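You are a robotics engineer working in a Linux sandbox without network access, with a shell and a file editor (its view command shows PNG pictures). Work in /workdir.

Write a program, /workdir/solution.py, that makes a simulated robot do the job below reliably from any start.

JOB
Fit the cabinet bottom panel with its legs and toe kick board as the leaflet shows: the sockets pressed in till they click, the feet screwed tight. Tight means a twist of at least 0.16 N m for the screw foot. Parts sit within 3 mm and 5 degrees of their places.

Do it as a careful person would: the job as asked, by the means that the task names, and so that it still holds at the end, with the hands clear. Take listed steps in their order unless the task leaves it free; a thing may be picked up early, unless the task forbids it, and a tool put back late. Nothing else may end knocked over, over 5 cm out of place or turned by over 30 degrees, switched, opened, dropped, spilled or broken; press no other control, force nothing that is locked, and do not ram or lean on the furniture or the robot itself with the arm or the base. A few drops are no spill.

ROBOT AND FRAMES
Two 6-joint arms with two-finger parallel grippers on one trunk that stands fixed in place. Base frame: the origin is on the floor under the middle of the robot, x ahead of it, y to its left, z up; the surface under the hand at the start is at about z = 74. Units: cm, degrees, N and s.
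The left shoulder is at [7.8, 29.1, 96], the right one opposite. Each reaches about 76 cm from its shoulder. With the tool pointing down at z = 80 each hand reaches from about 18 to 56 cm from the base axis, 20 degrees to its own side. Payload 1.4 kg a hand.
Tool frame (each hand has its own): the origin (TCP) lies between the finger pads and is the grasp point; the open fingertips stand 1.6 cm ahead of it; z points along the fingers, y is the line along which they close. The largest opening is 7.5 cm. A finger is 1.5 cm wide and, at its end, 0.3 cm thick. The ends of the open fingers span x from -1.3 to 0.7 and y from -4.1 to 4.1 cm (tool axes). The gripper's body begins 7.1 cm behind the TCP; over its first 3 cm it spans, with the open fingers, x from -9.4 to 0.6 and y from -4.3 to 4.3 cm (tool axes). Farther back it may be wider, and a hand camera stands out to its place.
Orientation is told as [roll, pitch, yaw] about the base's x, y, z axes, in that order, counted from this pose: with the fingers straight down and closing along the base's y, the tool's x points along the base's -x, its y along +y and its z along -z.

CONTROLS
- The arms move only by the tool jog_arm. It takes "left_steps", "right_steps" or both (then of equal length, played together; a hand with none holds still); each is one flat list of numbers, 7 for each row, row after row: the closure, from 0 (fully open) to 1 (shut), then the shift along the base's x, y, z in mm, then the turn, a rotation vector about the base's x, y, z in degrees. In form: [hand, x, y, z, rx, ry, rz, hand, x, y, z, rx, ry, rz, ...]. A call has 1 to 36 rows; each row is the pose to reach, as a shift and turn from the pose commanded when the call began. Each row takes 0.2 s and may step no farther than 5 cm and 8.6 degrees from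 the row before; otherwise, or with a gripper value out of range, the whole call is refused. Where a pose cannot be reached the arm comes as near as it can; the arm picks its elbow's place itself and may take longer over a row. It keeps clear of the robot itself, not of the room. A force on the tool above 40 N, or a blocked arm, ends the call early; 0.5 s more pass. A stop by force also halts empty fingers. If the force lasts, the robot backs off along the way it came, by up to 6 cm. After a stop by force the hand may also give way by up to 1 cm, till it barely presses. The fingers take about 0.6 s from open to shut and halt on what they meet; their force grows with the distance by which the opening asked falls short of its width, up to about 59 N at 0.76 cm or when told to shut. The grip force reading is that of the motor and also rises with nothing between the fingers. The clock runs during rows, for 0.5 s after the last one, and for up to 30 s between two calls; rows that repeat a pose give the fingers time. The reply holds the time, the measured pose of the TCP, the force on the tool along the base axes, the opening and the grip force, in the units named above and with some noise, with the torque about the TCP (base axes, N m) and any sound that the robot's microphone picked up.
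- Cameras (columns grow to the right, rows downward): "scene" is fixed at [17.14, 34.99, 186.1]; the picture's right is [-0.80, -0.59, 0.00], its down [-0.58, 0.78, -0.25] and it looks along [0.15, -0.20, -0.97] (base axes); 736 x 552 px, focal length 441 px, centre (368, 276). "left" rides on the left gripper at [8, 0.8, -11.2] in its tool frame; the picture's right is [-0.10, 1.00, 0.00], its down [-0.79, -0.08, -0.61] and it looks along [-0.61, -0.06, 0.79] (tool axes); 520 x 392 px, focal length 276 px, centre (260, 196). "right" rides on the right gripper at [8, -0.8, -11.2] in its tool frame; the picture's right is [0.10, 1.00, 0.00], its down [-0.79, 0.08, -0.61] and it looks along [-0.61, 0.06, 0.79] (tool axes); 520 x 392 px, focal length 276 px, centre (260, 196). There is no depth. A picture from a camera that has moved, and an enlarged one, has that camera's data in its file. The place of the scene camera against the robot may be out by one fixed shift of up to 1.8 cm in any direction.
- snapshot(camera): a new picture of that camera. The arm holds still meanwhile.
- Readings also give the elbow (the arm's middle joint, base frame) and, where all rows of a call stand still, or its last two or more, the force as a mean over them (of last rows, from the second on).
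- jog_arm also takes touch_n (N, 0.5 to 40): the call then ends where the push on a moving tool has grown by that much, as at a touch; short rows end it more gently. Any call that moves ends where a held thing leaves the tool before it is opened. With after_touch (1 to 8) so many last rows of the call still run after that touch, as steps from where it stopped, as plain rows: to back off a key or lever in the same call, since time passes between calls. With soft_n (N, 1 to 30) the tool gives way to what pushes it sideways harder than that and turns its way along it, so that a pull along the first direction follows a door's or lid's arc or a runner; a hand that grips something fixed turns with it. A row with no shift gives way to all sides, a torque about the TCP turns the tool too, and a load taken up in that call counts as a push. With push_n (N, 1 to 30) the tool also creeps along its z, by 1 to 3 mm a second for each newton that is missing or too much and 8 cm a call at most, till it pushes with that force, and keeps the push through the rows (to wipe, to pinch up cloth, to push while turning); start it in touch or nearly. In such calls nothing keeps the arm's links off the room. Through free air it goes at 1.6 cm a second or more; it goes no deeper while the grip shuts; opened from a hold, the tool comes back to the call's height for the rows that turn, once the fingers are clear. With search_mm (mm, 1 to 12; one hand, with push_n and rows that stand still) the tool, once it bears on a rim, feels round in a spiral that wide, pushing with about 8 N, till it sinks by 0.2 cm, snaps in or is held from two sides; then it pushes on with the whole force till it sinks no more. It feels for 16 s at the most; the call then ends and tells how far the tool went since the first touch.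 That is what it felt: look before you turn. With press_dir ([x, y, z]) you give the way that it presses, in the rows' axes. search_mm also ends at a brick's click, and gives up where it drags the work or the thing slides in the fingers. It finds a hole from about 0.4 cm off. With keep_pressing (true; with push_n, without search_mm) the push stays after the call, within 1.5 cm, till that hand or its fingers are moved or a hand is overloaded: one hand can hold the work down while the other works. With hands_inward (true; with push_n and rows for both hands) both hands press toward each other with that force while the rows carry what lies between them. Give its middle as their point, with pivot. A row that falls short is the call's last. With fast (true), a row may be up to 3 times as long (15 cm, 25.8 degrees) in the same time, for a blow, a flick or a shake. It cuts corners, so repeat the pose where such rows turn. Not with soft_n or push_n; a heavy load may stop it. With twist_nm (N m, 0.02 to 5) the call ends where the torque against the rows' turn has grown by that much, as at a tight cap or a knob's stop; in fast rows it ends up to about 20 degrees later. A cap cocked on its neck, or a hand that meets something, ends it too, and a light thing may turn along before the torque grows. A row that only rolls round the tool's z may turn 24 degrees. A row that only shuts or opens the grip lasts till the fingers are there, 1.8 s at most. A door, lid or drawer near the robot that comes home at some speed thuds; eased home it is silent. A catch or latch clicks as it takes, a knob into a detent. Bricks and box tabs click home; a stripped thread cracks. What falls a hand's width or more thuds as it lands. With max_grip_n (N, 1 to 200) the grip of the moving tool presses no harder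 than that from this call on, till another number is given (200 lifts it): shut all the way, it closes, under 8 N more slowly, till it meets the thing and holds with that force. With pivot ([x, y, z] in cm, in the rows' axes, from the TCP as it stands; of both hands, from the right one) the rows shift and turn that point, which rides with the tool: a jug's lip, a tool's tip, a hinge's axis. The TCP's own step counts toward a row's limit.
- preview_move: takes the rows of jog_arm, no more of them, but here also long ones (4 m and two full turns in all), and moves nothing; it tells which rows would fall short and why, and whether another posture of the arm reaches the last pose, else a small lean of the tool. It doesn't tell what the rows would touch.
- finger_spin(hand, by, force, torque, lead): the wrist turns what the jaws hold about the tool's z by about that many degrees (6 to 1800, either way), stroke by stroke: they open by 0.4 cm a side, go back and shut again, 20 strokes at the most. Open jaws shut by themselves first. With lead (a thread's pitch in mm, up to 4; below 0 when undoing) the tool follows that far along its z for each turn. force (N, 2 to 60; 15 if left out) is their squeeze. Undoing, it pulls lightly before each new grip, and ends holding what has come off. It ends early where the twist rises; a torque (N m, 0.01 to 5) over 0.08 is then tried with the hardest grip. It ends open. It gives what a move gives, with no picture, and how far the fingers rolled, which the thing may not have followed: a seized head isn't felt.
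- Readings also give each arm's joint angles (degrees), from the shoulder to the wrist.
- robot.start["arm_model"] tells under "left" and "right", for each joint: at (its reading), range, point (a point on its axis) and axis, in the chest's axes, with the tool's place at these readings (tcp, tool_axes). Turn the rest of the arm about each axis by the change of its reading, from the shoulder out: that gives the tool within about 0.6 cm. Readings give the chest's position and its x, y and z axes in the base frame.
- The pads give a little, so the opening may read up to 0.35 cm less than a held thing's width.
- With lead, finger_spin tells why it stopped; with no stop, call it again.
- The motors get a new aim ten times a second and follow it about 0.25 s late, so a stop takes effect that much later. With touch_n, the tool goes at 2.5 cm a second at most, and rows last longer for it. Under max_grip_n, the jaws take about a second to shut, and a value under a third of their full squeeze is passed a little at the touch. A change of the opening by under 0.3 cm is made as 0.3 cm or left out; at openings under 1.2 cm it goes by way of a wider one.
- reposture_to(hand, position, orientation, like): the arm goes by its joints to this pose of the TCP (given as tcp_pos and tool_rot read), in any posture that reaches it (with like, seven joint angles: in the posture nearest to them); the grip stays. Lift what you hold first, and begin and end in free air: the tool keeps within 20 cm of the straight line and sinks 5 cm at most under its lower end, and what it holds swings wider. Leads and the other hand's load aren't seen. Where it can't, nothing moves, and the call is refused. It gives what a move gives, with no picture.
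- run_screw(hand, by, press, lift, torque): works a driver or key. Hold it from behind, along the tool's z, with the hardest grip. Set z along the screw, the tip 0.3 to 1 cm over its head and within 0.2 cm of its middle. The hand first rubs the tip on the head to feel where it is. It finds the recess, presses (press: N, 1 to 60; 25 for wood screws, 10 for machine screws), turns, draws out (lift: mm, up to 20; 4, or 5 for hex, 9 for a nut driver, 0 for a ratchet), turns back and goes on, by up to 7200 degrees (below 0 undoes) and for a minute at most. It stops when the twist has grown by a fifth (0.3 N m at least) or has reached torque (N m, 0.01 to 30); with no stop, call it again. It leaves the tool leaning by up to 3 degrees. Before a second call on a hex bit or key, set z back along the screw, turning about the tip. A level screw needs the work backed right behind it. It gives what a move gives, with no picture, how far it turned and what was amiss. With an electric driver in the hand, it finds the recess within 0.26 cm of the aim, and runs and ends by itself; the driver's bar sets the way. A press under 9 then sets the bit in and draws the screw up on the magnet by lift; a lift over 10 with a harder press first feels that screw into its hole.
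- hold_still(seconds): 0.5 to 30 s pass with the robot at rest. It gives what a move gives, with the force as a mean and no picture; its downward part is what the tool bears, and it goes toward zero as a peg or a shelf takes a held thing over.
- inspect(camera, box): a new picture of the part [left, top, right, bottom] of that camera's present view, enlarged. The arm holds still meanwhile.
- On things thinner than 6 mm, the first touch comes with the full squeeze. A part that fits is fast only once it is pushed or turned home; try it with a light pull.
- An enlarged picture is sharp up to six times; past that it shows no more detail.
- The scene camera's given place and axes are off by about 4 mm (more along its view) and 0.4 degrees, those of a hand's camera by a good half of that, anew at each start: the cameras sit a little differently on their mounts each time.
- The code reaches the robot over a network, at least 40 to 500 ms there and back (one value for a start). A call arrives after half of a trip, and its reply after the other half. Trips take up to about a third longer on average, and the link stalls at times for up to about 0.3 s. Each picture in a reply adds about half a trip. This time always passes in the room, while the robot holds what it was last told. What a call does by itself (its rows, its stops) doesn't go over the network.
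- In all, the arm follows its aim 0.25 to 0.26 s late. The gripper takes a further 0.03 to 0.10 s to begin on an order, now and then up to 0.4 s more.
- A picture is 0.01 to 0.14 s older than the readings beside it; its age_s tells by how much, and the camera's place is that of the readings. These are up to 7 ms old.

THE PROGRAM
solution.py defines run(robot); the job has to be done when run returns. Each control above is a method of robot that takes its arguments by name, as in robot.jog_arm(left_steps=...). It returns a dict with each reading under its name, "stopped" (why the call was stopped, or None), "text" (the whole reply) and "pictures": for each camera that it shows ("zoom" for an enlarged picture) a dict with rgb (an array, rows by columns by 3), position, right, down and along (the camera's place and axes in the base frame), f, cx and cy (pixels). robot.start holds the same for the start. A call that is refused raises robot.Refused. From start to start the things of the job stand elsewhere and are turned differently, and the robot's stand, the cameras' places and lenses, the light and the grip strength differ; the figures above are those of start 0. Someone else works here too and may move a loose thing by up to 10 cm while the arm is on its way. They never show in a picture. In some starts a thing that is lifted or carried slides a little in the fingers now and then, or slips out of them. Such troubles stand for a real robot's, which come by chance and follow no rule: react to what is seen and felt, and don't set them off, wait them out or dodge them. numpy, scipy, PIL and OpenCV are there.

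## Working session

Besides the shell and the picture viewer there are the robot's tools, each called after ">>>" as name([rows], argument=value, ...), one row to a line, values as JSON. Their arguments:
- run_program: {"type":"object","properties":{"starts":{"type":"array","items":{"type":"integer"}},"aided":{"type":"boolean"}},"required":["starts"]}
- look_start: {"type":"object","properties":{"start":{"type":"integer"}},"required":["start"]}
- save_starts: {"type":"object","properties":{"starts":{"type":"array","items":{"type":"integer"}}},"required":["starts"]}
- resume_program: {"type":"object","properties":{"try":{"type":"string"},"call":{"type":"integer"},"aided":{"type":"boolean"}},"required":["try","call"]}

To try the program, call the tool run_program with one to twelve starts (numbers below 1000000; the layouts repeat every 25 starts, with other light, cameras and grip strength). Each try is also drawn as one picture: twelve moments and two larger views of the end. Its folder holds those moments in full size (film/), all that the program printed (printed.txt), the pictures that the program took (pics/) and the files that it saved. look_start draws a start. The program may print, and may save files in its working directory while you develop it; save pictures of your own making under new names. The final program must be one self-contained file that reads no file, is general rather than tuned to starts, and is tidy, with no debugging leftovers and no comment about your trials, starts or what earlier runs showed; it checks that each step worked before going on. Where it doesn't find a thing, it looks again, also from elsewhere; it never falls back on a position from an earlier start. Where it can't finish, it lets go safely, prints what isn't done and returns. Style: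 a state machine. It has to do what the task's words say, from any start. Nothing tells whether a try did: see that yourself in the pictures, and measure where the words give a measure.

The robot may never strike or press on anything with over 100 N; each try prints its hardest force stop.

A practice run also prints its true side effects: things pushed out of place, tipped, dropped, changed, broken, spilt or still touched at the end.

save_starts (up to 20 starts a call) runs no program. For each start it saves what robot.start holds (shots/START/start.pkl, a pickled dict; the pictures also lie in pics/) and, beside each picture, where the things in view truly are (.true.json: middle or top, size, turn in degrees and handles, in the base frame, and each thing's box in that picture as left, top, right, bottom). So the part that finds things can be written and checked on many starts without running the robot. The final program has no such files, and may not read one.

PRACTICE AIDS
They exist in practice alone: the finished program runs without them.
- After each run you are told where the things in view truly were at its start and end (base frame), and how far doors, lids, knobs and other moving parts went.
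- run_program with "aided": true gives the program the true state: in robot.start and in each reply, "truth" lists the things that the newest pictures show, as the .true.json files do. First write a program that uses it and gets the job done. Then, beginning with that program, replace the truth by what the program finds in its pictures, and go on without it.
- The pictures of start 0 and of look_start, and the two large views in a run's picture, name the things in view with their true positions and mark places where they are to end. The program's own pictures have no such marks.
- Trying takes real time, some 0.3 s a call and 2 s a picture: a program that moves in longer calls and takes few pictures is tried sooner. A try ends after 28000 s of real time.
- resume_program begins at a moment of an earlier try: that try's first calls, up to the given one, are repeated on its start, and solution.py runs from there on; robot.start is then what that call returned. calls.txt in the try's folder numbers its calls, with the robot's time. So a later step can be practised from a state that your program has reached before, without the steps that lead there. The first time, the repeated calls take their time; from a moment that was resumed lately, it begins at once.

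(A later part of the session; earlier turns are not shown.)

```bash
cd /workdir && cat src/25_parts.py src/30_vision.py
```

```text
FRONT_X, REAR_X, LEG_Y, PEG_X, EYE_X, PIN_Y = -4.8, 7.0, 10.5, 1.8, 3.5, 1.9
STATIONS = [(x, y) for x in (REAR_X, FRONT_X) for y in (LEG_Y, -LEG_Y)]

PANEL = Shape('white', [Solid(rectangle(22, 30), -0.01, 0, holes=[
    Solid(outline, -0.01, 0) for outline in [np.array([[-9.42, 0], [-6.85, -1.8], [-6.85, 1.8]])]
    + [circle(0.54, x, y + peg, 12) for x, y in STATIONS for peg in (-PEG_X, PEG_X)]])], 0.6)
SOCKET = Shape('black', [Solid(rectangle(5.6, 4.4, corner=0.8), 1.0, 1.8),
                         Solid(circle(1.95), 1.8, 3.6, holes=[Solid(rectangle(1.9, 1.9), 1.9, 3.6)])]
               + [Solid(circle(0.5, x, sides=16), 0.1, 1.0) for x in (-PEG_X, PEG_X)])
LEG = Shape('black', [Solid(rectangle(1.5, 1.5), 0, 0.15, rectangle(1.78, 1.78)), Solid(rectangle(1.78, 1.78), 0.15, 1.6),
                      Solid(circle(1.5), 1.6, 7.6, holes=[Solid(circle(0.92, sides=24), 5.0, 7.6)])])
CLIP = Shape('orange', [Solid(circle(2.0), 0, 1.6, holes=[Solid(circle(1.55), 0, 1.6)]),
                        Solid(circle(0.9, EYE_X, sides=24), 0, 1.6, holes=[Solid(circle(0.45, EYE_X, sides=16), 0, 1.6)]),
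                        Solid(rectangle(0.8, 0.8, 2.3), 0, 1.6)])
FOOT = Shape('grey', [Solid(circle(0.87, sides=16), 0, 1.85), Solid(circle(2.35), 1.85, 3.17),
                      Solid(circle(2.35), 3.17, 3.3, circle(2.2))])
BOARD = Shape('brown', [Solid(rectangle(30, 1.2), 0, 9.6)], 0.6)


def fingertips(width):
    """The ends of both fingers in the tool frame."""
    return Shape('black', [Solid(rectangle(3.7, 0.95, -1.25, side * (width / 2 + 0.475)), -2.0, 1.5,
                                 rectangle(1.1, 0.3, 0.05, side * (width / 2 + 0.15))) for side in (1, -1)])


def gripper_body(width):
    """The roots of the fingers and the rails in the tool frame."""
    roots = [Solid(rectangle(10, 2.5, -4.4, side * (width / 2 + 1.25)), -5.1, -2.0,
                   rectangle(3.8, 1.0, -1.3, side * (width / 2 + 0.5))) for side in (1, -1)]
    return Shape('black', roots + [Solid(rectangle(10, width + 5, -4.4), -6.8, -5.1),
                                   Solid(rectangle(10, 8.8, -4.4), -11, -6.3)], 5)


SOCKET_HOLDER = Shape('pink', [Solid(rectangle(15, 16.5), 0, 1.8, holes=[
    Solid(circle(0.55, x, y + peg, 12), 0.8, 1.8) for x in (-4, 4) for y in (-4.25, 4.25) for peg in (-PEG_X, PEG_X)])], 0.6)
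LEG_HOLDER = Shape('pink', [Solid(rectangle(29, 15), 0, 1.8, holes=[
    Solid(outline, 0.2, 1.8) for y in (-4, 4) for outline in (
        circle(0.95, -11.7, y, 16), circle(0.95, -3.9, y, 16), rectangle(1.9, 1.9, 3.6, y), rectangle(1.9, 1.9, 10.6, y))])], 0.6)
BOARD_HOLDER = Shape('wood', [Solid(rectangle(14, 6), 0, 0.6)] + [
    Solid(rectangle(2.3, 2.3, x, y), 0.6, 2.4) for x in (-5.85, 5.85) for y in (-1.85, 1.85)], 0.6)
BRACKETS = Shape('black', [Solid(rectangle(1.5, 2.1, x, 1.65), 4.3, 5.4) for x in (-LEG_Y, LEG_Y)])
PINS = Shape('white', [Solid(circle(0.4, x, PIN_Y, 12), 2.8, 4.3) for x in (-LEG_Y, LEG_Y)])
SLAB = Shape('white', [Solid(rectangle(22.2, 30, -0.1), -1.8, 0)], 5)
LEAFLET = Shape('white', [Solid(rectangle(0.3, 42), 0, 29.7)], 1)
STAND = Shape('black', [Solid(rectangle(24.4, 86, 4), 80, 89.5), Solid(circle(4, -2, sides=8), 89.5, 190)]
              + [Solid(circle(5.5, 6, y, 8), 89.5, 100) for y in (-30, 30)], 20)
UNSEEN = Shape('white', [Solid(rectangle(200, 200, 70), -2, 9), Solid(rectangle(100, 200, 71), 0, 26)], 50)

# A way to hold a part: the width between the pads, the point of the pads that lies on its axis, how high that is
# at the least, how low the fingertips may reach, what it costs, the headings that fit (None: any), where along
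# the part's x, and how much wider the fingers open for it.
Hold = namedtuple('Hold', 'width pad height floor cost headings along play', defaults=(None, 0, 1.8))
DEEP_PAD, MID_PAD, TIP_PAD, VERY_TIPS, PAST_TIPS = (-1.0, -1.0), (-0.5, 0.1), (-0.15, 0.9), (0, 1.35), (0, 1.95)
# A kind of thing: how many there are, the turn after which it looks the same, the leans at which it can rest,
# what shows of it in a holder and how deep it sinks there, how high over its seat it arrives, its holds,
# and those that are only for tight spots.
Kind = namedtuple('Kind', 'name shape count period leans sunk depth rise holds spare_holds',
                  defaults=([('x', 0)], None, 0, 0, [], []))
SOCKETS = Kind('socket', SOCKET, 4, 180, [('x', 0), ('x', 30), ('x', 98), ('y', 115), ('x', 180)],
               Shape('black', SOCKET.solids[:2]), 1.0, 2.2,
               [Hold(3.9, TIP_PAD, 2.6, 2.0, 0), Hold(4.4, TIP_PAD, 1.4, -9, 1.5, (0, 180))],
               [Hold(3.9, TIP_PAD, 3.0, 2.0, 1), Hold(3.9, VERY_TIPS, 3.1, 2.0, 5)])
LEGS = Kind('leg', LEG, 4, 0, [('x', 0), ('x', 90), ('x', 180)], Shape('black', LEG.solids[2:]), 1.6, 2.8,
            [Hold(3.0, MID_PAD, 4.4, 0, 0), Hold(3.0, MID_PAD, 6.0, 0, 0.4),
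             Hold(3.0, TIP_PAD, 4.2, 0, 0.6), Hold(3.0, TIP_PAD, 6.2, 0, 0.9)],
            [Hold(3.0, TIP_PAD, 2.5, 0, 2), Hold(3.0, TIP_PAD, 6.9, 0, 2), Hold(3.0, PAST_TIPS, 4.5, 0, 2)])
CLIPS = Kind('clip', CLIP, 2, 360, [('x', 0), ('x', 90)], None, 0, 7.2, [Hold(4.0, TIP_PAD, 0.8, 0.2, 0)],
             [Hold(1.8, TIP_PAD, 0.8, 0.2, 4, along=EYE_X)])
FEET = Kind('foot', FOOT, 4, 0, [('x', 0), ('x', 52), ('x', 90), ('x', 180)], Shape('grey', FOOT.solids[1:]), 1.6, 2.8,
            [Hold(4.7, MID_PAD, 2.55, -9, 0), Hold(4.7, TIP_PAD, 2.55, 1.8, 0.2)],
            [Hold(4.7, TIP_PAD, 2.9, -9, 1), Hold(4.7, VERY_TIPS, 2.9, -9, 5)])
BOARDS = Kind('board', BOARD, 1, 180, rise=3.0,
              holds=[Hold(1.2, DEEP_PAD, 8.4, 0, abs(along) / 2, (0, 180), along) for along in (0, -2.5, 2.5)],
              spare_holds=[Hold(1.2, DEEP_PAD, 8.4, 0, 4, (0, 180), along) for along in (-6, 6)])
HOLDERS = [Kind('leg holder', LEG_HOLDER, 1, 180), Kind('socket holder', SOCKET_HOLDER, 1, 180)]
ASSEMBLY = Shape('black', [Solid(circle(2.4, x, y, 12), 0, 10.4) for x, y in STATIONS], 5)


# ---------------------------------------------------------------- pictures

Fit = namedtuple('Fit', 'frame information support cover score')


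class View:
    """One picture, the pose of its camera, and the colour that white has in it."""

    def __init__(self, picture, white=None, correction=np.eye(4)):
        axes = np.array([picture['right'], picture['down'], picture['along']], float).T
        self.frame = correction @ pose(picture['position'], Rotation.from_matrix(axes).as_matrix())
        self.focal, self.centre = picture['f'], np.array([picture['cx'], picture['cy']], float)
        self.rgb = np.asarray(picture['rgb'], np.float32)
        self.white = white
        self.hidden = np.zeros(self.rgb.shape[:2], np.uint8)
        self._colours = {}

    @property
    def eye(self):
        return self.frame[:3, 3]

    def project(self, points):
        local = (np.asarray(points, float) - self.eye) @ self.frame[:3, :3]
        return self.centre + self.focal * local[..., :2] / np.maximum(local[..., 2:], 0.5)

    def lift(self, pixels, height):
        """Where the rays through these pixels pass a height."""
        flat = (np.asarray(pixels, float) - self.centre) / self.focal
        rays = flat @ self.frame[:3, :2].T + self.frame[:3, 2]
        return self.eye + rays * (height - self.eye[2]) / np.minimum(rays[..., 2:], -1e-3)

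    def pixels_per_cm(self, point):
        return self.focal / max((point - self.eye) @ self.frame[:3, 2], 1.0)

    def shows(self, points, border=0):
        pixels = self.project(points)
        return ((pixels > border) & (pixels < np.array(self.hidden.shape[::-1]) - border)).all(-1)

    def box(self, point, span):
        """The part of the picture about span (cm) high round a point."""
        size = np.array(self.hidden.shape[::-1])
        half = size / 2 * np.clip(span * self.pixels_per_cm(point) / size[1], 1 / 6, 1)
        middle = np.clip(self.project(point), half, size - half)
        return [int(round(edge)) for edge in np.r_[middle - half, middle + half]]

    def colour(self, name):
        """For each pixel, how much it looks like the named material."""
        if name not in self._colours:
            smooth = (cv2.GaussianBlur(self.rgb, (0, 0), 0.8) + 3) / (self.white + 3)
            red, green, blue = np.log(smooth).transpose(2, 0, 1)
            self._colours[name] = COLOURS[name](smooth.mean(-1), red - green, blue - green).astype(np.float32)
        return self._colours[name]

    def polygon(self, points, origin=(0, 0)):
        return cv2.convexHull(np.clip((self.project(points) - origin - 0.5) * 16, -1e6, 1e6).astype(np.int32))

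    def paint(self, mask, shape, frame, origin=(0, 0)):
        """Marks what the shape covers in a mask whose corner lies at origin."""
        for solid in shape.solids:
            layer = cv2.fillConvexPoly(np.zeros_like(mask), self.polygon(apply(frame, solid.corners), origin), 1, shift=4)
            for hole in solid.holes:
                if hole.low[0, 2] <= solid.low[0, 2]:
                    near, far = (cv2.fillConvexPoly(np.zeros_like(mask), self.polygon(apply(frame, rim), origin), 1, shift=4)
                                 for rim in (hole.high, hole.low))
                    layer[near & far > 0] = 0
            mask |= layer
        return mask

    def mask(self, things, grow=2):
        """The pixels that the robot or one of these (shape, pose) pairs hides."""
        mask = np.zeros_like(self.hidden)
        for shape, frame in things:
            if self.shows(apply(frame, shape.corners), -100).any():
                self.paint(mask, shape, frame)
        return cv2.dilate(mask, np.ones((2 * grow + 1,) * 2, np.uint8)) | self.hidden


COLOURS = {
    'white': lambda light, red, blue: ramp(light, 0.42, 0.6) * ramp(blue, -0.22, -0.12) * ramp(red, 0.2, 0.12),
    'black': lambda light, red, blue: ramp(light, 0.42, 0.3) * ramp(red - blue - 0.5 * ramp(light, 0.3, 0.08), 0.42, 0.22),
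    'orange': lambda light, red, blue: ramp(red - blue + 0.8 * light, 1.08, 1.4) * ramp(red, 0.22, 0.32),
    'grey': lambda light, red, blue: ramp(red - blue, 0.3, 0.1) * ramp(light, 0.12, 0.22) * ramp(light, 0.85, 0.72),
    'brown': lambda light, red, blue: ramp(red + 0.6 * blue, 0.04, 0.1) * ramp(light, 0.58, 0.47) * ramp(red, 0.13, 0.2) * ramp(blue, -0.8, -0.6),
    'wood': lambda light, red, blue: ramp(blue, -0.13, -0.21) * ramp(light, 0.25, 0.35),
    'pink': lambda light, red, blue: ramp(red + 0.6 * blue, 0.025, 0.06) * ramp(light, 0.42, 0.52) * ramp(red, 0.4, 0.3),
}


def sample(image, pixels):
    return map_coordinates(image, [pixels[..., 1] - 0.5, pixels[..., 0] - 0.5], order=1, mode='nearest')


def template(view, shape, frame):
    """The pixels that a shape covers, those in a band round it, and the corner of both."""
    band = max(2, round(0.25 * view.pixels_per_cm(apply(frame, shape.middle))))
    pixels = np.clip(view.project(apply(frame, shape.corners)), -400, 1100)
    origin = np.floor(pixels.min(0)).astype(int) - band - 1
    size = np.ceil(pixels.max(0)).astype(int) + band + 1 - origin
    inside = view.paint(np.zeros(size[::-1], np.uint8), shape, frame, origin)
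    around = cv2.dilate(inside, cv2.getStructuringElement(cv2.MORPH_ELLIPSE, (2 * band + 1,) * 2)) - inside
    return inside.astype(np.float32), around.astype(np.float32), origin


def match(view, shape, frame, reach, hidden):
    """Slides a shape's outline over the picture, up to reach (cm) each way: best score and shift in pixels."""
    inside, around, origin = template(view, shape, frame)
    reach = int(reach * view.pixels_per_cm(apply(frame, shape.middle)))
    size = tuple(int(n) + 2 * reach for n in inside.shape[::-1])
    cut = np.float32([[1, 0, reach - origin[0]], [0, 1, reach - origin[1]]])
    free = cv2.warpAffine((1 - hidden).astype(np.float32), cut, size, flags=cv2.INTER_NEAREST)
    colour = cv2.warpAffine(view.colour(shape.colour), cut, size, flags=cv2.INTER_NEAREST) * free
    inner, outer = (cv2.matchTemplate(colour, kernel, cv2.TM_CCORR)
                    / (0.9 * cv2.matchTemplate(free, kernel, cv2.TM_CCORR) + 0.1 * kernel.sum() + 1e-6)
                    for kernel in (inside, around))
    _, best, _, at = cv2.minMaxLoc(inner - 0.8 * outer)
    return best, np.array(at) - reach


def slid(view, shape, frame, shift):
    """The pose, moved at its height so that its picture moves by shift."""
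    middle = apply(frame, shape.middle)
    return shifted(frame, view.lift(view.project(middle) + shift, middle[2]) - middle)


def find_edges(view, shape, frame, reach, hidden):
    """Pairs the shape's visible edge points with the steps in the picture near them."""
    points, outward, outline = shape.seen_from(apply(inv(frame), view.eye))
    pixels = view.project(apply(frame, points))
    normals = unit(view.project(apply(frame, points + 0.01 * outward)) - pixels)
    usable = view.shows(apply(frame, points), 3) & (sample(hidden, pixels) == 0)
    cover = usable[outline].mean() if outline.any() else 0.0
    points, outline, pixels, normals = points[usable], outline[usable], pixels[usable], normals[usable]
    steps = np.arange(-reach - 2, reach + 2.1, 0.5)
    line = pixels[:, None] + steps[:, None] * normals[:, None]
    along = 0.7 * normals[:, None, ::-1] * [1, -1]
    profile = np.stack([sample(view.rgb[..., c], line + along) + sample(view.rgb[..., c], line - along)
                        for c in range(3)], -1) / 2
    slope = norm(profile[:, 5:-3] - profile[:, 3:-5]) / view.white.mean()
    own = sample(view.colour(shape.colour), line)
    before, after = own[:, :-8], own[:, 8:]
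    fitting = np.where(outline[:, None], np.clip(before - after, 0, 1) + 0.15 * before, before * after)
    peak = (slope >= np.roll(slope, 1, 1)) & (slope >= np.roll(slope, -1, 1))
    peak[:, [0, -1]] = False
    merit = np.sqrt(slope) * fitting * peak * np.exp(-0.5 * (steps[4:-4] / reach) ** 2) * (sample(hidden, line[:, 4:-4]) == 0)
    row, best = np.arange(len(points)), np.clip(merit.argmax(1), 1, merit.shape[1] - 2)
    left, mid, right = (slope[row, best + k] for k in (-1, 0, 1))
    offset = steps[4:-4][best] + 0.5 * np.clip(0.5 * (left - right) / (left - 2 * mid + right - 1e-9), -1, 1)
    weight = ramp(mid, 0.015, 0.15) * ramp(fitting[row, best], 0.05, 0.4) * (merit[row, best] > 0)
    return points, pixels + offset[:, None] * normals, normals, weight, outline, cover


def fit(view, shape, frame, spread, hidden=None, reach=0.5, axes=np.eye(3), expected=None):
    """Moves a pose till the shape's edges lie on those of the picture.

    spread: how far the pose may lie from the expected one, along and about the given axes.
    """
    hidden = view.hidden if hidden is None else hidden
    centred = pose(shape.middle)
    expected = (frame if expected is None else expected) @ centred
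    both = np.kron(np.eye(2), axes)
    prior = both @ np.diag(1 / np.square(spread)) @ both.T
    scale = view.pixels_per_cm(apply(frame, shape.middle))
    reaches = np.round(np.geomspace(max(reach * scale, 3), 2, 5 if reach * scale > 5 else 3))
    for pixels in reaches:
        points, found, normals, strength, outline, cover = find_edges(view, shape, frame, pixels, hidden)
        if strength.sum() < 6:
            return Fit(frame, np.zeros((6, 6)), 0.0, cover, 0.0)
        tolerance = 0.22 * pixels
        for _ in range(4):
            world, middle = apply(frame, points), frame @ centred
            at = view.project(world)
            miss = ((found - at) * normals).sum(1)
            local = np.c_[normals * view.focal, -(normals * (at - view.centre)).sum(1)]
            pull = local @ view.frame[:3, :3].T / ((world - view.eye) @ view.frame[:3, 2])[:, None]
            slopes = np.c_[pull, np.radians(np.cross(world - middle[:3, 3], pull))]
            weight = strength / (1 + (miss / tolerance) ** 2) / tolerance ** 2 * min(1, 60 / strength.sum())
            information = slopes.T @ (slopes * weight[:, None])
            step = np.linalg.solve(information + prior, slopes.T @ (weight * miss) - prior @ step_between(expected, middle))
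            frame = nudged(middle, step) @ inv(centred)
    good = (abs(miss) < max(0.8, 0.06 * scale)) & (strength > 0.3)
    support = good[outline].mean() if outline.any() else 0.0
    return Fit(frame, information, support, cover, match(view, shape, frame, 0, hidden)[0])
```

```bash
cd /workdir && cat src/40_arm.py src/50_plan.py
```

```text
# ---------------------------------------------------------------- the arms

FINGERS_DOWN = np.diag([-1.0, 1.0, -1.0])
JOINT_LOW = np.array([-148, -88, 18, -88, 2, -118.0])
JOINT_HIGH = np.array([173, 118, 175, 88, 178, 118.0])
JOINT_POINTS = np.array([[0, 0, 0], [2, 0, 0], [2, 0, 26.4], [26.5, 0, 32.4], [26.5, 0, 25], [26.5, 0, 25]])
STIFFNESS = np.radians([80, 80, 80, 10, 10, 10])        # N m per degree
DEAD_BAND = 0.28                                        # degrees that friction holds a joint off its aim
FULL_OPENING = 7.5
# What the readings miss: joint offsets, give of the links (degrees per N m), place of the base, camera mount.
ERROR_MEAN = np.r_[np.zeros(6), 0.07, 0.07, 0.07, 0.55, 0.7, 0.6, np.zeros(12)]
ERROR_SPREAD = np.r_[[2.0] * 6, 0.01, 0.1, 0.1, 0.3, 0.3, 0.01, [1.5] * 3, 0.2, 0.2, 0.6, [0.04] * 3, [0.25] * 3]


class Setback(Exception):
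    """A step did not go as planned."""


def tool_axes(heading, tilt=0):
    """Fingers down, then swung out by tilt toward the heading."""
    return rot_about('z', heading) @ rot_about('y', -np.asarray(tilt)) @ FINGERS_DOWN


def shoulder(side):
    return np.array([6.0, 30.0 * side, 96.0])


def joints_for(side, tools):
    """The six joint angles that bring the tool to each pose; out of reach the elbow is straight."""
    wrist = (tools @ [-4.4, 0, -16.63, 1])[..., :3] - shoulder(side)
    ahead, fingers = unit(wrist * [1, 1, 0]), tools[..., :3, 2]
    across = np.cross(UP, ahead)
    pitch = np.arctan2((fingers * ahead).sum(-1), fingers[..., 2]) % (2 * np.pi)
    out, up = (wrist * ahead).sum(-1) - 2 - 7.4 * np.sin(pitch), wrist[..., 2] - 7.4 * np.cos(pitch)
    upper, fore, reach = 26.4, np.hypot(24.5, 6), np.hypot(out, up)
    raised = np.arccos(np.clip((upper ** 2 + reach ** 2 - fore ** 2) / (2 * upper * reach), -1, 1))
    bent = np.arccos(np.clip((upper ** 2 + fore ** 2 - reach ** 2) / (2 * upper * fore), -1, 1))
    lift, elbow = np.pi / 2 - np.arctan2(up, out) - raised, np.pi - bent + np.arctan2(6, 24.5)
    hinge = np.cross(np.sin(pitch)[..., None] * ahead + np.cos(pitch)[..., None] * UP, across)
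    back = -tools[..., :3, 0]
    roll = np.arctan2(-(np.cross(hinge, back) * fingers).sum(-1), (hinge * back).sum(-1))
    swing = np.arcsin(np.clip((fingers * across).sum(-1), -1, 1))
    return np.degrees(np.stack([-side * np.arctan2(wrist[..., 1], wrist[..., 0]), lift, elbow,
                                pitch - lift - elbow, np.pi / 2 + side * swing, side * roll], -1))


def joint_margin(joints):
    return np.minimum(joints - JOINT_LOW, JOINT_HIGH - joints).min(-1)


def linkage(side, joints):
    """The tool's pose, and a point and the direction of each joint's axis."""
    axes = np.array([[0, 0, -side], [0, 1, 0], [0, 1, 0], [0, 1, 0], [side, 0, 0], [0, 0, side]], float)
    frame, points, directions = pose(shoulder(side)), [], []
    for point, axis, turned in zip(JOINT_POINTS, axes, rot(axes * (joints - [0, 0, 90, 90, 90, 0])[:, None])):
        points.append(apply(frame, point))
        directions.append(frame[:3, :3] @ axis)
        frame = frame @ pose(point - turned @ point, turned)
    return frame @ pose([22.1, 0, 8.37], FINGERS_DOWN), np.array(points), np.array(directions)


def jacobian(side, joints, point):
    """Joint torques (N m) for each unit of force (N) at a point and of torque."""
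    _, points, directions = linkage(side, joints)
    return np.c_[np.cross(directions, point - points) / 100, directions]


def weight_torques(side, joints):
    tool, points, directions = linkage(side, joints)
    links = [((points[1] + points[2]) / 2, 1.2, 1), ((points[2] + points[3]) / 2, 0.9, 2),
             (points[4], 0.4, 3), (apply(tool, [-4, 0, -10]), 0.7, 5)]
    return sum((np.cross(middle - points, -0.0981 * mass * UP) * directions).sum(1) * (np.arange(6) <= last)
               for middle, mass, last in links)


def true_tool(side, joints, errors, load=0.0):
    """Where the tool really is at these joint readings, while the joints bear down with load (N m)."""
    bent = joints + errors[:6] + errors[6:12] * (weight_torques(side, joints) - load)
    return nudged(np.eye(4), errors[12:18]) @ linkage(side, bent)[0]


class Arm:
    """One arm with its gripper and camera: knows its true pose and moves it."""

    def __init__(self, robot, name):
        self.robot, self.name, self.side = robot, name, 1 if name == 'left' else -1
        self.errors, self.mount, self.white = ERROR_MEAN.copy(), np.eye(4), None
        self.closure, self.parked, self.aim_known, self.heard = 0.0, False, False, ''
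        self.take(robot.start)
        self.aim = self.joints

    def take(self, reply):
        axes = Rotation.from_euler('xyz', reply[self.name + '_tool_rot'], degrees=True).as_matrix() @ FINGERS_DOWN
        self.reading = pose(reply[self.name + '_tcp_pos'], axes)
        self.joints = joints_for(self.side, self.reading)
        self.width, self.twist = reply[self.name + '_grip_width'], reply[self.name + '_wrist_torque'][2]
        self.heard += str(reply.get('heard') or '')
        if reply.get('stopped'):
            self.aim, self.aim_known = self.joints, False

    @property
    def load(self):
        """The torques with which the joints press on something, beyond their friction."""
        lag = self.aim - self.joints
        return STIFFNESS * (lag - np.clip(lag, -DEAD_BAND, DEAD_BAND))

    @property
    def tool(self):
        return true_tool(self.side, self.joints, self.errors, self.load)

    @property
    def lagging(self):
        lag = step_between(self.reading, linkage(self.side, self.aim)[0])
        return norm(lag[:3]) > 1.3 or norm(lag[3:]) > 3

    def pressing(self):
        """The force with which the tool presses down."""
        slopes = jacobian(self.side, self.joints, self.reading[:3, 3])
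        return -np.linalg.lstsq(slopes[:, :3], self.load, rcond=None)[0][2]

    def joints_near(self, tools):
        """The joint readings for tool poses, but for the give of the links."""
        return joints_for(self.side, inv(nudged(np.eye(4), self.errors[12:18])) @ tools) - self.errors[:6]

    def joints_at(self, tool):
        """The joint readings at which the tool really has this pose."""
        joints = self.joints_near(tool)
        return joints - self.errors[6:12] * weight_torques(self.side, joints)

    def aim_for(self, tool, force, point):
        """The joint aims at which the tool has this pose while it presses with a force at a point."""
        joints = self.joints_at(tool)
        torques = jacobian(self.side, joints + self.errors[:6], point)[:, :3] @ force
        return joints + torques * (1 / STIFFNESS + self.errors[6:12])

    def play(self, aims, **options):
        """Runs through joint aims, a row each; returns why it was stopped, if it was."""
        self.parked = False
        widest, done = 25 if options.get('fast') else 8.5, 0
        poses = [linkage(self.side, aim)[0] for aim in [self.aim, *aims]]
        steps = np.array([step_between(a, b) for a, b in zip(poses, poses[1:])])
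        counts = (np.maximum(norm(steps[:, :3]) / 0.57, norm(steps[:, 3:])) / (0.96 * widest)).astype(int) + 1
        aims = np.concatenate([np.linspace(a, b, n + 1)[1:] for a, b, n in zip([self.aim, *aims], aims, counts)])
        poses = [linkage(self.side, aim)[0] for aim in [self.aim, *aims]]
        while done < len(aims):
            rows = [np.zeros(6)]
            for tool in poses[done + 1:done + 37]:
                row = step_between(poses[done], tool)
                if len(rows) > 1 and (norm(row[3:]) > 170 or norm(row[3:] - rows[-1][3:]) > widest):
                    break
                rows.append(row)
            steps = [float(x) for row in rows[1:] for x in (self.closure, *10 * row[:3], *row[3:])]
            reply = self.robot.jog_arm(**{self.name + '_steps': steps}, **options)
            done += len(rows) - 1
            self.aim = aims[done - 1]
            self.take(reply)
            if reply['stopped']:
                return reply['stopped']
        return None

    def paced(self, path, shift, swing):
        """Rows of at most this shift and swing along a path of joint aims from the present one, eased at both ends."""
        path = np.array([self.aim, *path])
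        fine = np.concatenate([np.linspace(a, b, int(abs(b - a).max() / 4) + 2)[1:] for a, b in zip(path, path[1:])])
        fine = np.r_[path[:1], fine]
        poses = [linkage(self.side, joints)[0] for joints in fine]
        steps = np.array([step_between(a, b) for a, b in zip(poses, poses[1:])])
        length = np.r_[0, np.cumsum(np.maximum(norm(steps[:, :3]) / shift, norm(steps[:, 3:]) / swing) + 1e-6)]
        for count in itertools.count(1):
            row = np.arange(count)
            strides = np.minimum(1, np.minimum(1.8 * (row + 1), 0.3 * (count - row) ** 2) / shift)
            if strides.sum() >= length[-1]:
                marks = np.cumsum(strides) / strides.sum() * length[-1]
                return list(np.stack([np.interp(marks, length, column) for column in fine.T], -1))

    def follow(self, path, shift=4.0, swing=7.5):
        """Moves through free air along joint readings, the last of them landed with friction allowed for."""
        before = path[max(len(path) - 3, 0)] if len(path) > 1 else self.joints
        last = path[-1] + np.clip(path[-1] - before, -0.6 * DEAD_BAND, 0.6 * DEAD_BAND)
        stopped = self.play(self.paced([*path[:-1], last], shift, swing), **({'fast': True} if swing > 8 else {}))
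        if stopped:
            raise Setback(f'the {self.name} arm was stopped: {stopped}')

    def line(self, *tools):
        """Moves the tool along straight lines."""
        path = []
        for start, end in zip([self.tool, *tools], tools):
            step = step_between(start, end)
            count = int(max(norm(step[:3]) / 2, norm(step[3:]) / 10)) + 1
            path += [self.joints_at(nudged(start, step * (k + 1) / count)) for k in range(count)]
        self.follow(path, 2.0)

    def reposture(self, joints):
        """Goes straight to these joint readings, which also makes the aim known again."""
        tool = linkage(self.side, joints)[0]
        angles = Rotation.from_matrix(tool[:3, :3] @ FINGERS_DOWN).as_euler('xyz', degrees=True)
        reply = self.robot.reposture_to(hand=self.name, position=tool[:3, 3].tolist(), orientation=angles.tolist(),
                                        like=np.insert(joints, 2, 0).tolist())
        self.aim, self.aim_known = joints, True
        self.take(reply)

    @property
    def parking(self):
        return pose([8, 55 * self.side, 100], tool_axes(85 * self.side))

    def open_to(self, width):
        """Sets the opening for the next move."""
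        self.closure = float(np.clip(1 - width / FULL_OPENING, 0, 1))

    def work_fingers(self, width):
        self.open_to(width)
        self.play([self.aim] * 2)

    def view_of(self, picture):
        """A picture of the hand's camera with its true pose, and the gripper marked as hiding things."""
        tool = self.tool
        view = View(picture, self.white, tool @ nudged(np.eye(4), self.errors[18:]) @ self.mount @ inv(self.reading))
        grow = int(0.2 * view.pixels_per_cm(tool[:3, 3]))
        view.hidden = (view.mask([(fingertips(self.width), tool)], grow // 2 + 1)
                       | view.mask([(gripper_body(self.width), tool)], grow * 2))
        return view

    def look(self):
        return self.view_of(self.robot.snapshot(camera=self.name)['pictures'][self.name])

    def zoom(self, view, point, span):
        """An enlarged picture about span (cm) high round a point of the present view."""
        return self.view_of(self.robot.inspect(camera=self.name, box=view.box(point, span))['pictures']['zoom'])


# ---------------------------------------------------------------- planning

Move = namedtuple('Move', 'arm hold grip target final cost')
Obstacles = namedtuple('Obstacles', 'supports others')
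BACK_OFF = 6.0
LIFT = 2.8
REGRIP_COST = 4.0


def hand_points(width):
    """Centres and radii of balls that cover the hand, in the tool frame."""
    balls = []
    for z, back, thick in [(1.5, -0.6, 0.3), (0.6, -1.3, 0.45), (-0.5, -2.1, 0.65), (-1.5, -2.9, 0.9),
                           (-2.6, -4.0, 1.3), (-3.6, -5.4, 1.8), (-4.6, -7.4, 2.2), (-5.6, -9.4, 2.5)]:
        for x, side, out in itertools.product(np.linspace(0.6, back, int((0.6 - back) / 1.4) + 2), (1, -1), (0, thick)):
            balls.append([x, side * (width / 2 + out), z, 0.4 * (z < -3)])
    balls += [[x, y, -7.6, 1.5] for x in np.linspace(-8.4, -0.4, 5) for y in np.linspace(-3.4, 3.4, 4)]
    balls += [[-4.4, 0, z, 3.6] for z in (-11, -14, -17)] + [[-8.5, 0, -9.8, 2], [8.4, 0, -12.1, 2.6]]
    balls += [[x, 0, -12.1, 1.2] for x in (0, 1.7, 3.4, 5.1)]
    balls = np.array(balls)
    return balls[:, :3], balls[:, 3]


def arm_points(side, joints):
    """Centres and radii of balls that cover the wrist and forearm."""
    swing, lift = np.radians(-side * joints[..., :1]), np.radians(joints[..., 1:2])
    fore = lift + np.radians(joints[..., 2:3])
    pitch = fore + np.radians(joints[..., 3:4])
    ahead = np.concatenate([np.cos(swing), np.sin(swing), 0 * swing], -1)

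    def way(angle):
        return np.sin(angle) * ahead + np.cos(angle) * UP

    elbow = shoulder(side) + 2 * ahead + 26.4 * way(lift)
    bend = elbow + 24.5 * way(fore) + 6 * way(fore - np.pi / 2)
    motor = bend + 7.4 * way(pitch) + 6 * way(pitch - np.pi / 2)
    return np.stack([motor, bend, 0.75 * bend + 0.25 * elbow, (bend + elbow) / 2], -2), np.full(4, 4.8)


def clearance(points, radii, things, table=False):
    """The least gap, up to 3 cm, between each set of balls and the things."""
    flat, sizes = points.reshape(-1, 3), np.broadcast_to(radii, points.shape[:-1]).ravel()
    gaps = np.minimum(flat[:, 2] - TABLE_Z - sizes, 3.0) if table else np.full(len(flat), 3.0)
    low, high = (flat - sizes[:, None]).min(0) - 3, (flat + sizes[:, None]).max(0) + 3
    for shape, frame in things:
        corners = apply(frame, shape.corners)
        if (corners.min(0) < high).all() and (corners.max(0) > low).all():
            local = apply(inv(frame), flat)
            near = np.flatnonzero((abs(local - shape.middle) - shape.size / 2).max(1) - sizes < 3)
            for solid in shape.solids:
                gap = (local[near] @ solid.normals.T - solid.offsets).max(1) - sizes[near]
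                gaps[near] = np.minimum(gaps[near], gap)
    return gaps.reshape(points.shape[:-1]).min(-1)


def robot_points(side, tools, width):
    """The balls of hand and arm for each tool pose."""
    hand, hand_radii = hand_points(width)
    arm, arm_radii = arm_points(side, joints_for(side, tools))
    return np.concatenate([apply(tools, hand), arm], -2), np.r_[hand_radii, arm_radii]


def backed_off(tools, share=1.0):
    return pose(share * UP) @ tools @ pose([0, 0, -share * BACK_OFF])


def grip_at(hold, headings, tilts):
    """Tool poses in the part's frame."""
    axes = tool_axes(headings, tilts)
    pad = np.array([hold.pad[0], 0, hold.pad[1]])
    drop = -(axes[:, 2] @ (np.array([[0.6, 0, 1.6], [-0.6, 0, 1.5]]) - pad).T).min(1)
    return pose(np.maximum(hold.height, hold.floor + drop)[:, None] * UP + [hold.along, 0, 0] - axes @ pad, axes)


def grips_of(part, arms, thorough):
    """The ways to take a part: the holds, and the tool poses in its frame.  thorough: also those for tight spots."""
    kind = part.kind
    level = np.degrees(np.arctan2(part.frame[2, 1], part.frame[2, 0])) if 10 < lean_of(part.frame) < 170 else 0
    choices = [(hold, 1) for hold in kind.holds]
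    if thorough:
        choices += [(hold._replace(cost=hold.cost + 2.2 - play, play=play), 0.5)
                    for hold in kind.holds + kind.spare_holds for play in (1.5, 0.8)]
    holds, grips = [], []
    for hold, step in choices:
        headings = hold.headings or level + np.arange(0, 360, 15 * step)
        tools = grip_at(hold, *(grid.ravel() for grid in np.meshgrid(headings, np.arange(-180, 180, 7.5 * step))))
        useful = np.isfinite([posture_costs(arm, part.frame @ tools, LIFT) for arm in arms]).any(0)
        tools = tools[useful | ((step == 1) & (tools[:, 2, 2] < 0.8))]
        points, radii = hand_points(hold.width + 0.3)
        if len(tools):
            tools = tools[clearance(apply(tools, points), radii, [(kind.shape, np.eye(4))]) > 0.05]
        holds, grips = holds + [hold] * len(tools), [*grips, *tools]
    return holds, np.array(grips)


def posture_costs(arm, tools, rise):
    """How awkward it is to work at each tool pose; infinite where the arm can't."""
    costs = np.full(len(tools), np.inf)
    lowest = apply(tools, [[0, 2, 1.5], [0, -2, 1.5], [-9.4, 0, -4.7], [10, 0, -11]])[..., 2].min(-1)
    able = (tools[:, 2, 2] < -0.25) & (abs(tools[:, 2, 1]) < 0.65) & (lowest > TABLE_Z)
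    able[able] = joint_margin(arm.joints_near(tools[able])) > 4
    tools = tools[able]
    margin = np.min([joint_margin(arm.joints_near(at)) for at in (tools, shifted(tools, rise * UP), backed_off(tools))], 0)
    tilt = np.degrees(np.arccos(-tools[:, 2, 2].clip(-1, 1)))
    outward = np.degrees(np.arcsin(-tools[:, 2, 0].clip(-1, 1)))
    costs[able] = np.where(margin > 4, (tilt / 50) ** 2 + 3 * ramp(tilt, 52, 75) + 3 * ramp(margin, 22, 4) ** 2
                           + 4 * tools[:, 2, 1] ** 2 + 0.5 * ramp(outward, 15, -15), np.inf)
    return costs


def crowding_costs(arm, tools, holds, rise, obstacles):
    """What it costs to come so near to other things at each tool pose; infinite where the hand would hit them."""
    costs = np.zeros(len(tools))
    for hold in set(holds):
        mine = np.array([other == hold for other in holds])
        opened = np.stack([backed_off(tools[mine], share) for share in (0, 0.15, 0.4, 0.7, 1)], 1)
        shut = np.stack([shifted(tools[mine], share * rise * UP) for share in (0.5, 1)], 1)
        (wide, radii), (narrow, _) = robot_points(arm.side, opened, hold.width + hold.play), robot_points(arm.side, shut, hold.width)
        points = np.concatenate([wide, narrow], 1)
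        under = clearance(points, radii, obstacles.supports, table=True).min(1)
        beside = clearance(points, radii, obstacles.others).min(1)
        costs[mine] = np.where((under > 0.05) & (beside > 0.15), 3 * ramp(beside, 1.6, 0.15) ** 2 + 2 * ramp(under, 0.35, 0.05), np.inf)
    return costs


def cheapest_carries(costs, seats, regrip, direct):
    """The best run of up to four carries (grip, from, to) from place 0 to one of the places 1 to seats, and its cost."""
    reached, runs, best = np.r_[0, np.full(costs.shape[1] - 1, np.inf)], {0: []}, (None, np.inf)
    for count in range(4 if len(costs) else 0):
        taking = reached + costs
        putting = taking.min(1)[:, None] + costs
        grips, reached = putting.argmin(0), putting.min(0)
        sources = taking.argmin(1)[grips]
        runs = {place: runs[sources[place]] + [(grips[place], sources[place], place)] for place in np.flatnonzero(np.isfinite(reached))}
        seat = 1 + reached[1:seats + 1].argmin()
        if reached[seat] < best[1] and (direct or count):
            best = runs[seat], reached[seat]
        reached[:seats + 1] = np.inf
        reached += regrip
    return best


def choose_move(arms, part, seats, stops, obstacles, direct=True, slides=None, held=None):
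    """The next carry of a part: to one of its seats, or to a stop from which another grip gets it further.

    direct: whether it may go to a seat at once.  slides: for a thorough search, the poses to which it can be
    dragged.  held: the Move whose grip already holds it.
    """
    holds, grips = grips_of(part, arms, slides is not None)
    if held:
        holds, grips = holds + [held.hold], np.r_[grips, [held.grip]]
    stops = [*stops, *(slides or [])]
    places = np.array([part.frame, *seats, *stops])
    rises, weights = np.array([(LIFT, 1)] + [(part.kind.rise, 1.5)] * len(seats) + [(LIFT, 0.6)] * len(stops)).T
    extra = np.array([hold.cost / 2 for hold in holds])
    costs = np.array([[weight * posture_costs(arm, place @ grips, rise) + extra for arm in arms]
                      for place, rise, weight in zip(places, rises, weights)])
    costs[1:len(places) - len(slides or []), :, [hold.pad == PAST_TIPS for hold in holds]] = np.inf
    for tool in part.shunned:
        costs[0] += 3 * (norm((part.frame @ grips)[:, :3, :3] - tool[:3, :3]).sum(1) < 0.9)
    if held:
        costs[0] = np.inf
        costs[0, arms.index(held.arm), -1] = 0
    costs = costs.reshape(len(places), -1).T
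    checked = np.isinf(costs)
    checked[:, 0] |= bool(held)
    for attempt in range(120):
        rows = np.flatnonzero(np.isfinite(costs).sum(1) > 1)
        carries, total = cheapest_carries(costs[rows], len(seats), REGRIP_COST * (1 + part.set_downs / 2), direct)
        if not carries:
            break
        if all(checked[rows[row], ends].all() for row, *ends in carries):
            row, _, place = carries[0]
            owner, grip = divmod(rows[row], len(grips))
            return Move(arms[owner], holds[grip], grips[grip], places[place], place <= len(seats), total)
        for _, *ends in carries:
            rows = np.argsort(np.where(checked[:, ends].all(1), np.inf, costs[:, ends].sum(1)))[:24 + 6 * attempt]
            for place, (owner, arm) in itertools.product(ends, enumerate(arms)):
                mine = rows[~checked[rows, place] & (rows // len(grips) == owner)]
                grip = mine % len(grips)
                costs[mine, place] += crowding_costs(arm, places[place] @ grips[grip], [holds[k] for k in grip], rises[place], obstacles)
                checked[mine, place] = True
                rows = rows[np.isfinite(costs[rows, place])]
    return None


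def choose_stroke(arms, seat, obstacles):
    """The arm, and the tool poses round a foot (clockwise, 7.5 degrees apart) that turn it farthest in one stroke."""
    headings, best = np.arange(360, -360, -7.5), (-np.inf, None, None)
    for arm, tilt in itertools.product(arms, (0, 8, 16, 24, 32, 45)):
        grips = grip_at(FEET.holds[0], headings, np.full(len(headings), tilt))
        costs = posture_costs(arm, seat @ grips, 1.5)
        able = np.flatnonzero(costs < 3.2)
        costs[able] += crowding_costs(arm, seat @ grips[able], FEET.holds[:1] * len(able), 1.5, obstacles) / 3
        for run in np.split(np.arange(len(costs)), np.flatnonzero(~(costs < 4))):
            merit = len(run) * (1 - abs(tilt - 16) / 100)
            if len(run) > 5 and merit > best[0]:
                best = merit, arm, grips[run[1:]]
    return best[1:]


def route(arm, tool, obstacles, load=None):
    """Joint readings that take the tool to a pose over whatever is in the way; load: points that ride with it."""
    start, end = arm.joints, arm.joints_at(tool)
    share = np.linspace(0, 1, 31)[:, None]
    bump = np.sin(np.pi / 2 * ramp(np.minimum(share, 1 - share), 0, 0.3))
    width, best = max(arm.width, FULL_OPENING * (1 - arm.closure)), None
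    for ahead, rise in itertools.product((0, 4, 8, -4), (0, 3, 6, 10, 14, 19)):
        wait = 0.25 * ramp(rise + abs(ahead), 0, 9)
        plain = np.array([linkage(arm.side, joints)[0] for joints in start + ramp(share, wait, 1 - wait) * (end - start)])
        heights = plain[:, 2, 3:]
        detour = bump * (ahead * np.eye(3)[0] + np.maximum(heights[[0, -1]].max() + rise - 3 - heights, rise / 3) * UP * (rise > 0))
        path = np.clip(joints_for(arm.side, shifted(plain, detour)), JOINT_LOW + 3 * bump - 2, JOINT_HIGH - 3 * bump + 2)
        tools = np.array([true_tool(arm.side, joints, arm.errors) for joints in path])
        points, radii = robot_points(arm.side, tools, width)
        if load is not None:
            points, radii = np.concatenate([points, apply(tools, load)], 1), np.r_[radii, np.zeros(len(load))]
        gaps = clearance(points, radii, obstacles.supports + obstacles.others, table=True)
        wanted = np.min([gaps[k] - 0.1 + 0.25 * norm(points - points[k]).max(1) for k in (0, -1)] + [np.full(len(path), 2.5)], 0)
        short = np.maximum(wanted - gaps, 0).max() + (abs(np.diff(path, axis=0)).max() > 40)
        if best is None or short < best[0] - 0.1:
            best = short, path
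        if short < 0.2:
            break
    if best[0] > 0.3: debug('   route short %.1f' % best[0], arm.name, start, end, load is not None, why_short(arm, best[1], width, load, obstacles))
    return list(best[1][1:-1]) + [end]


def travel(arm, tool, obstacles, load=None):
    """Takes the tool to a pose in free air: briskly when empty, gently with a load."""
    arm.follow(route(arm, tool, obstacles, load), *((7.0, 14.0) if load is None else (4.0, 7.5)))
    if arm.lagging or not arm.aim_known:
        debug('resync', arm.name, arm.aim_known, arm.aim - arm.joints)
        arm.reposture(arm.aim)
        if arm.lagging:
            raise Setback(f'the {arm.name} arm is held back')
```

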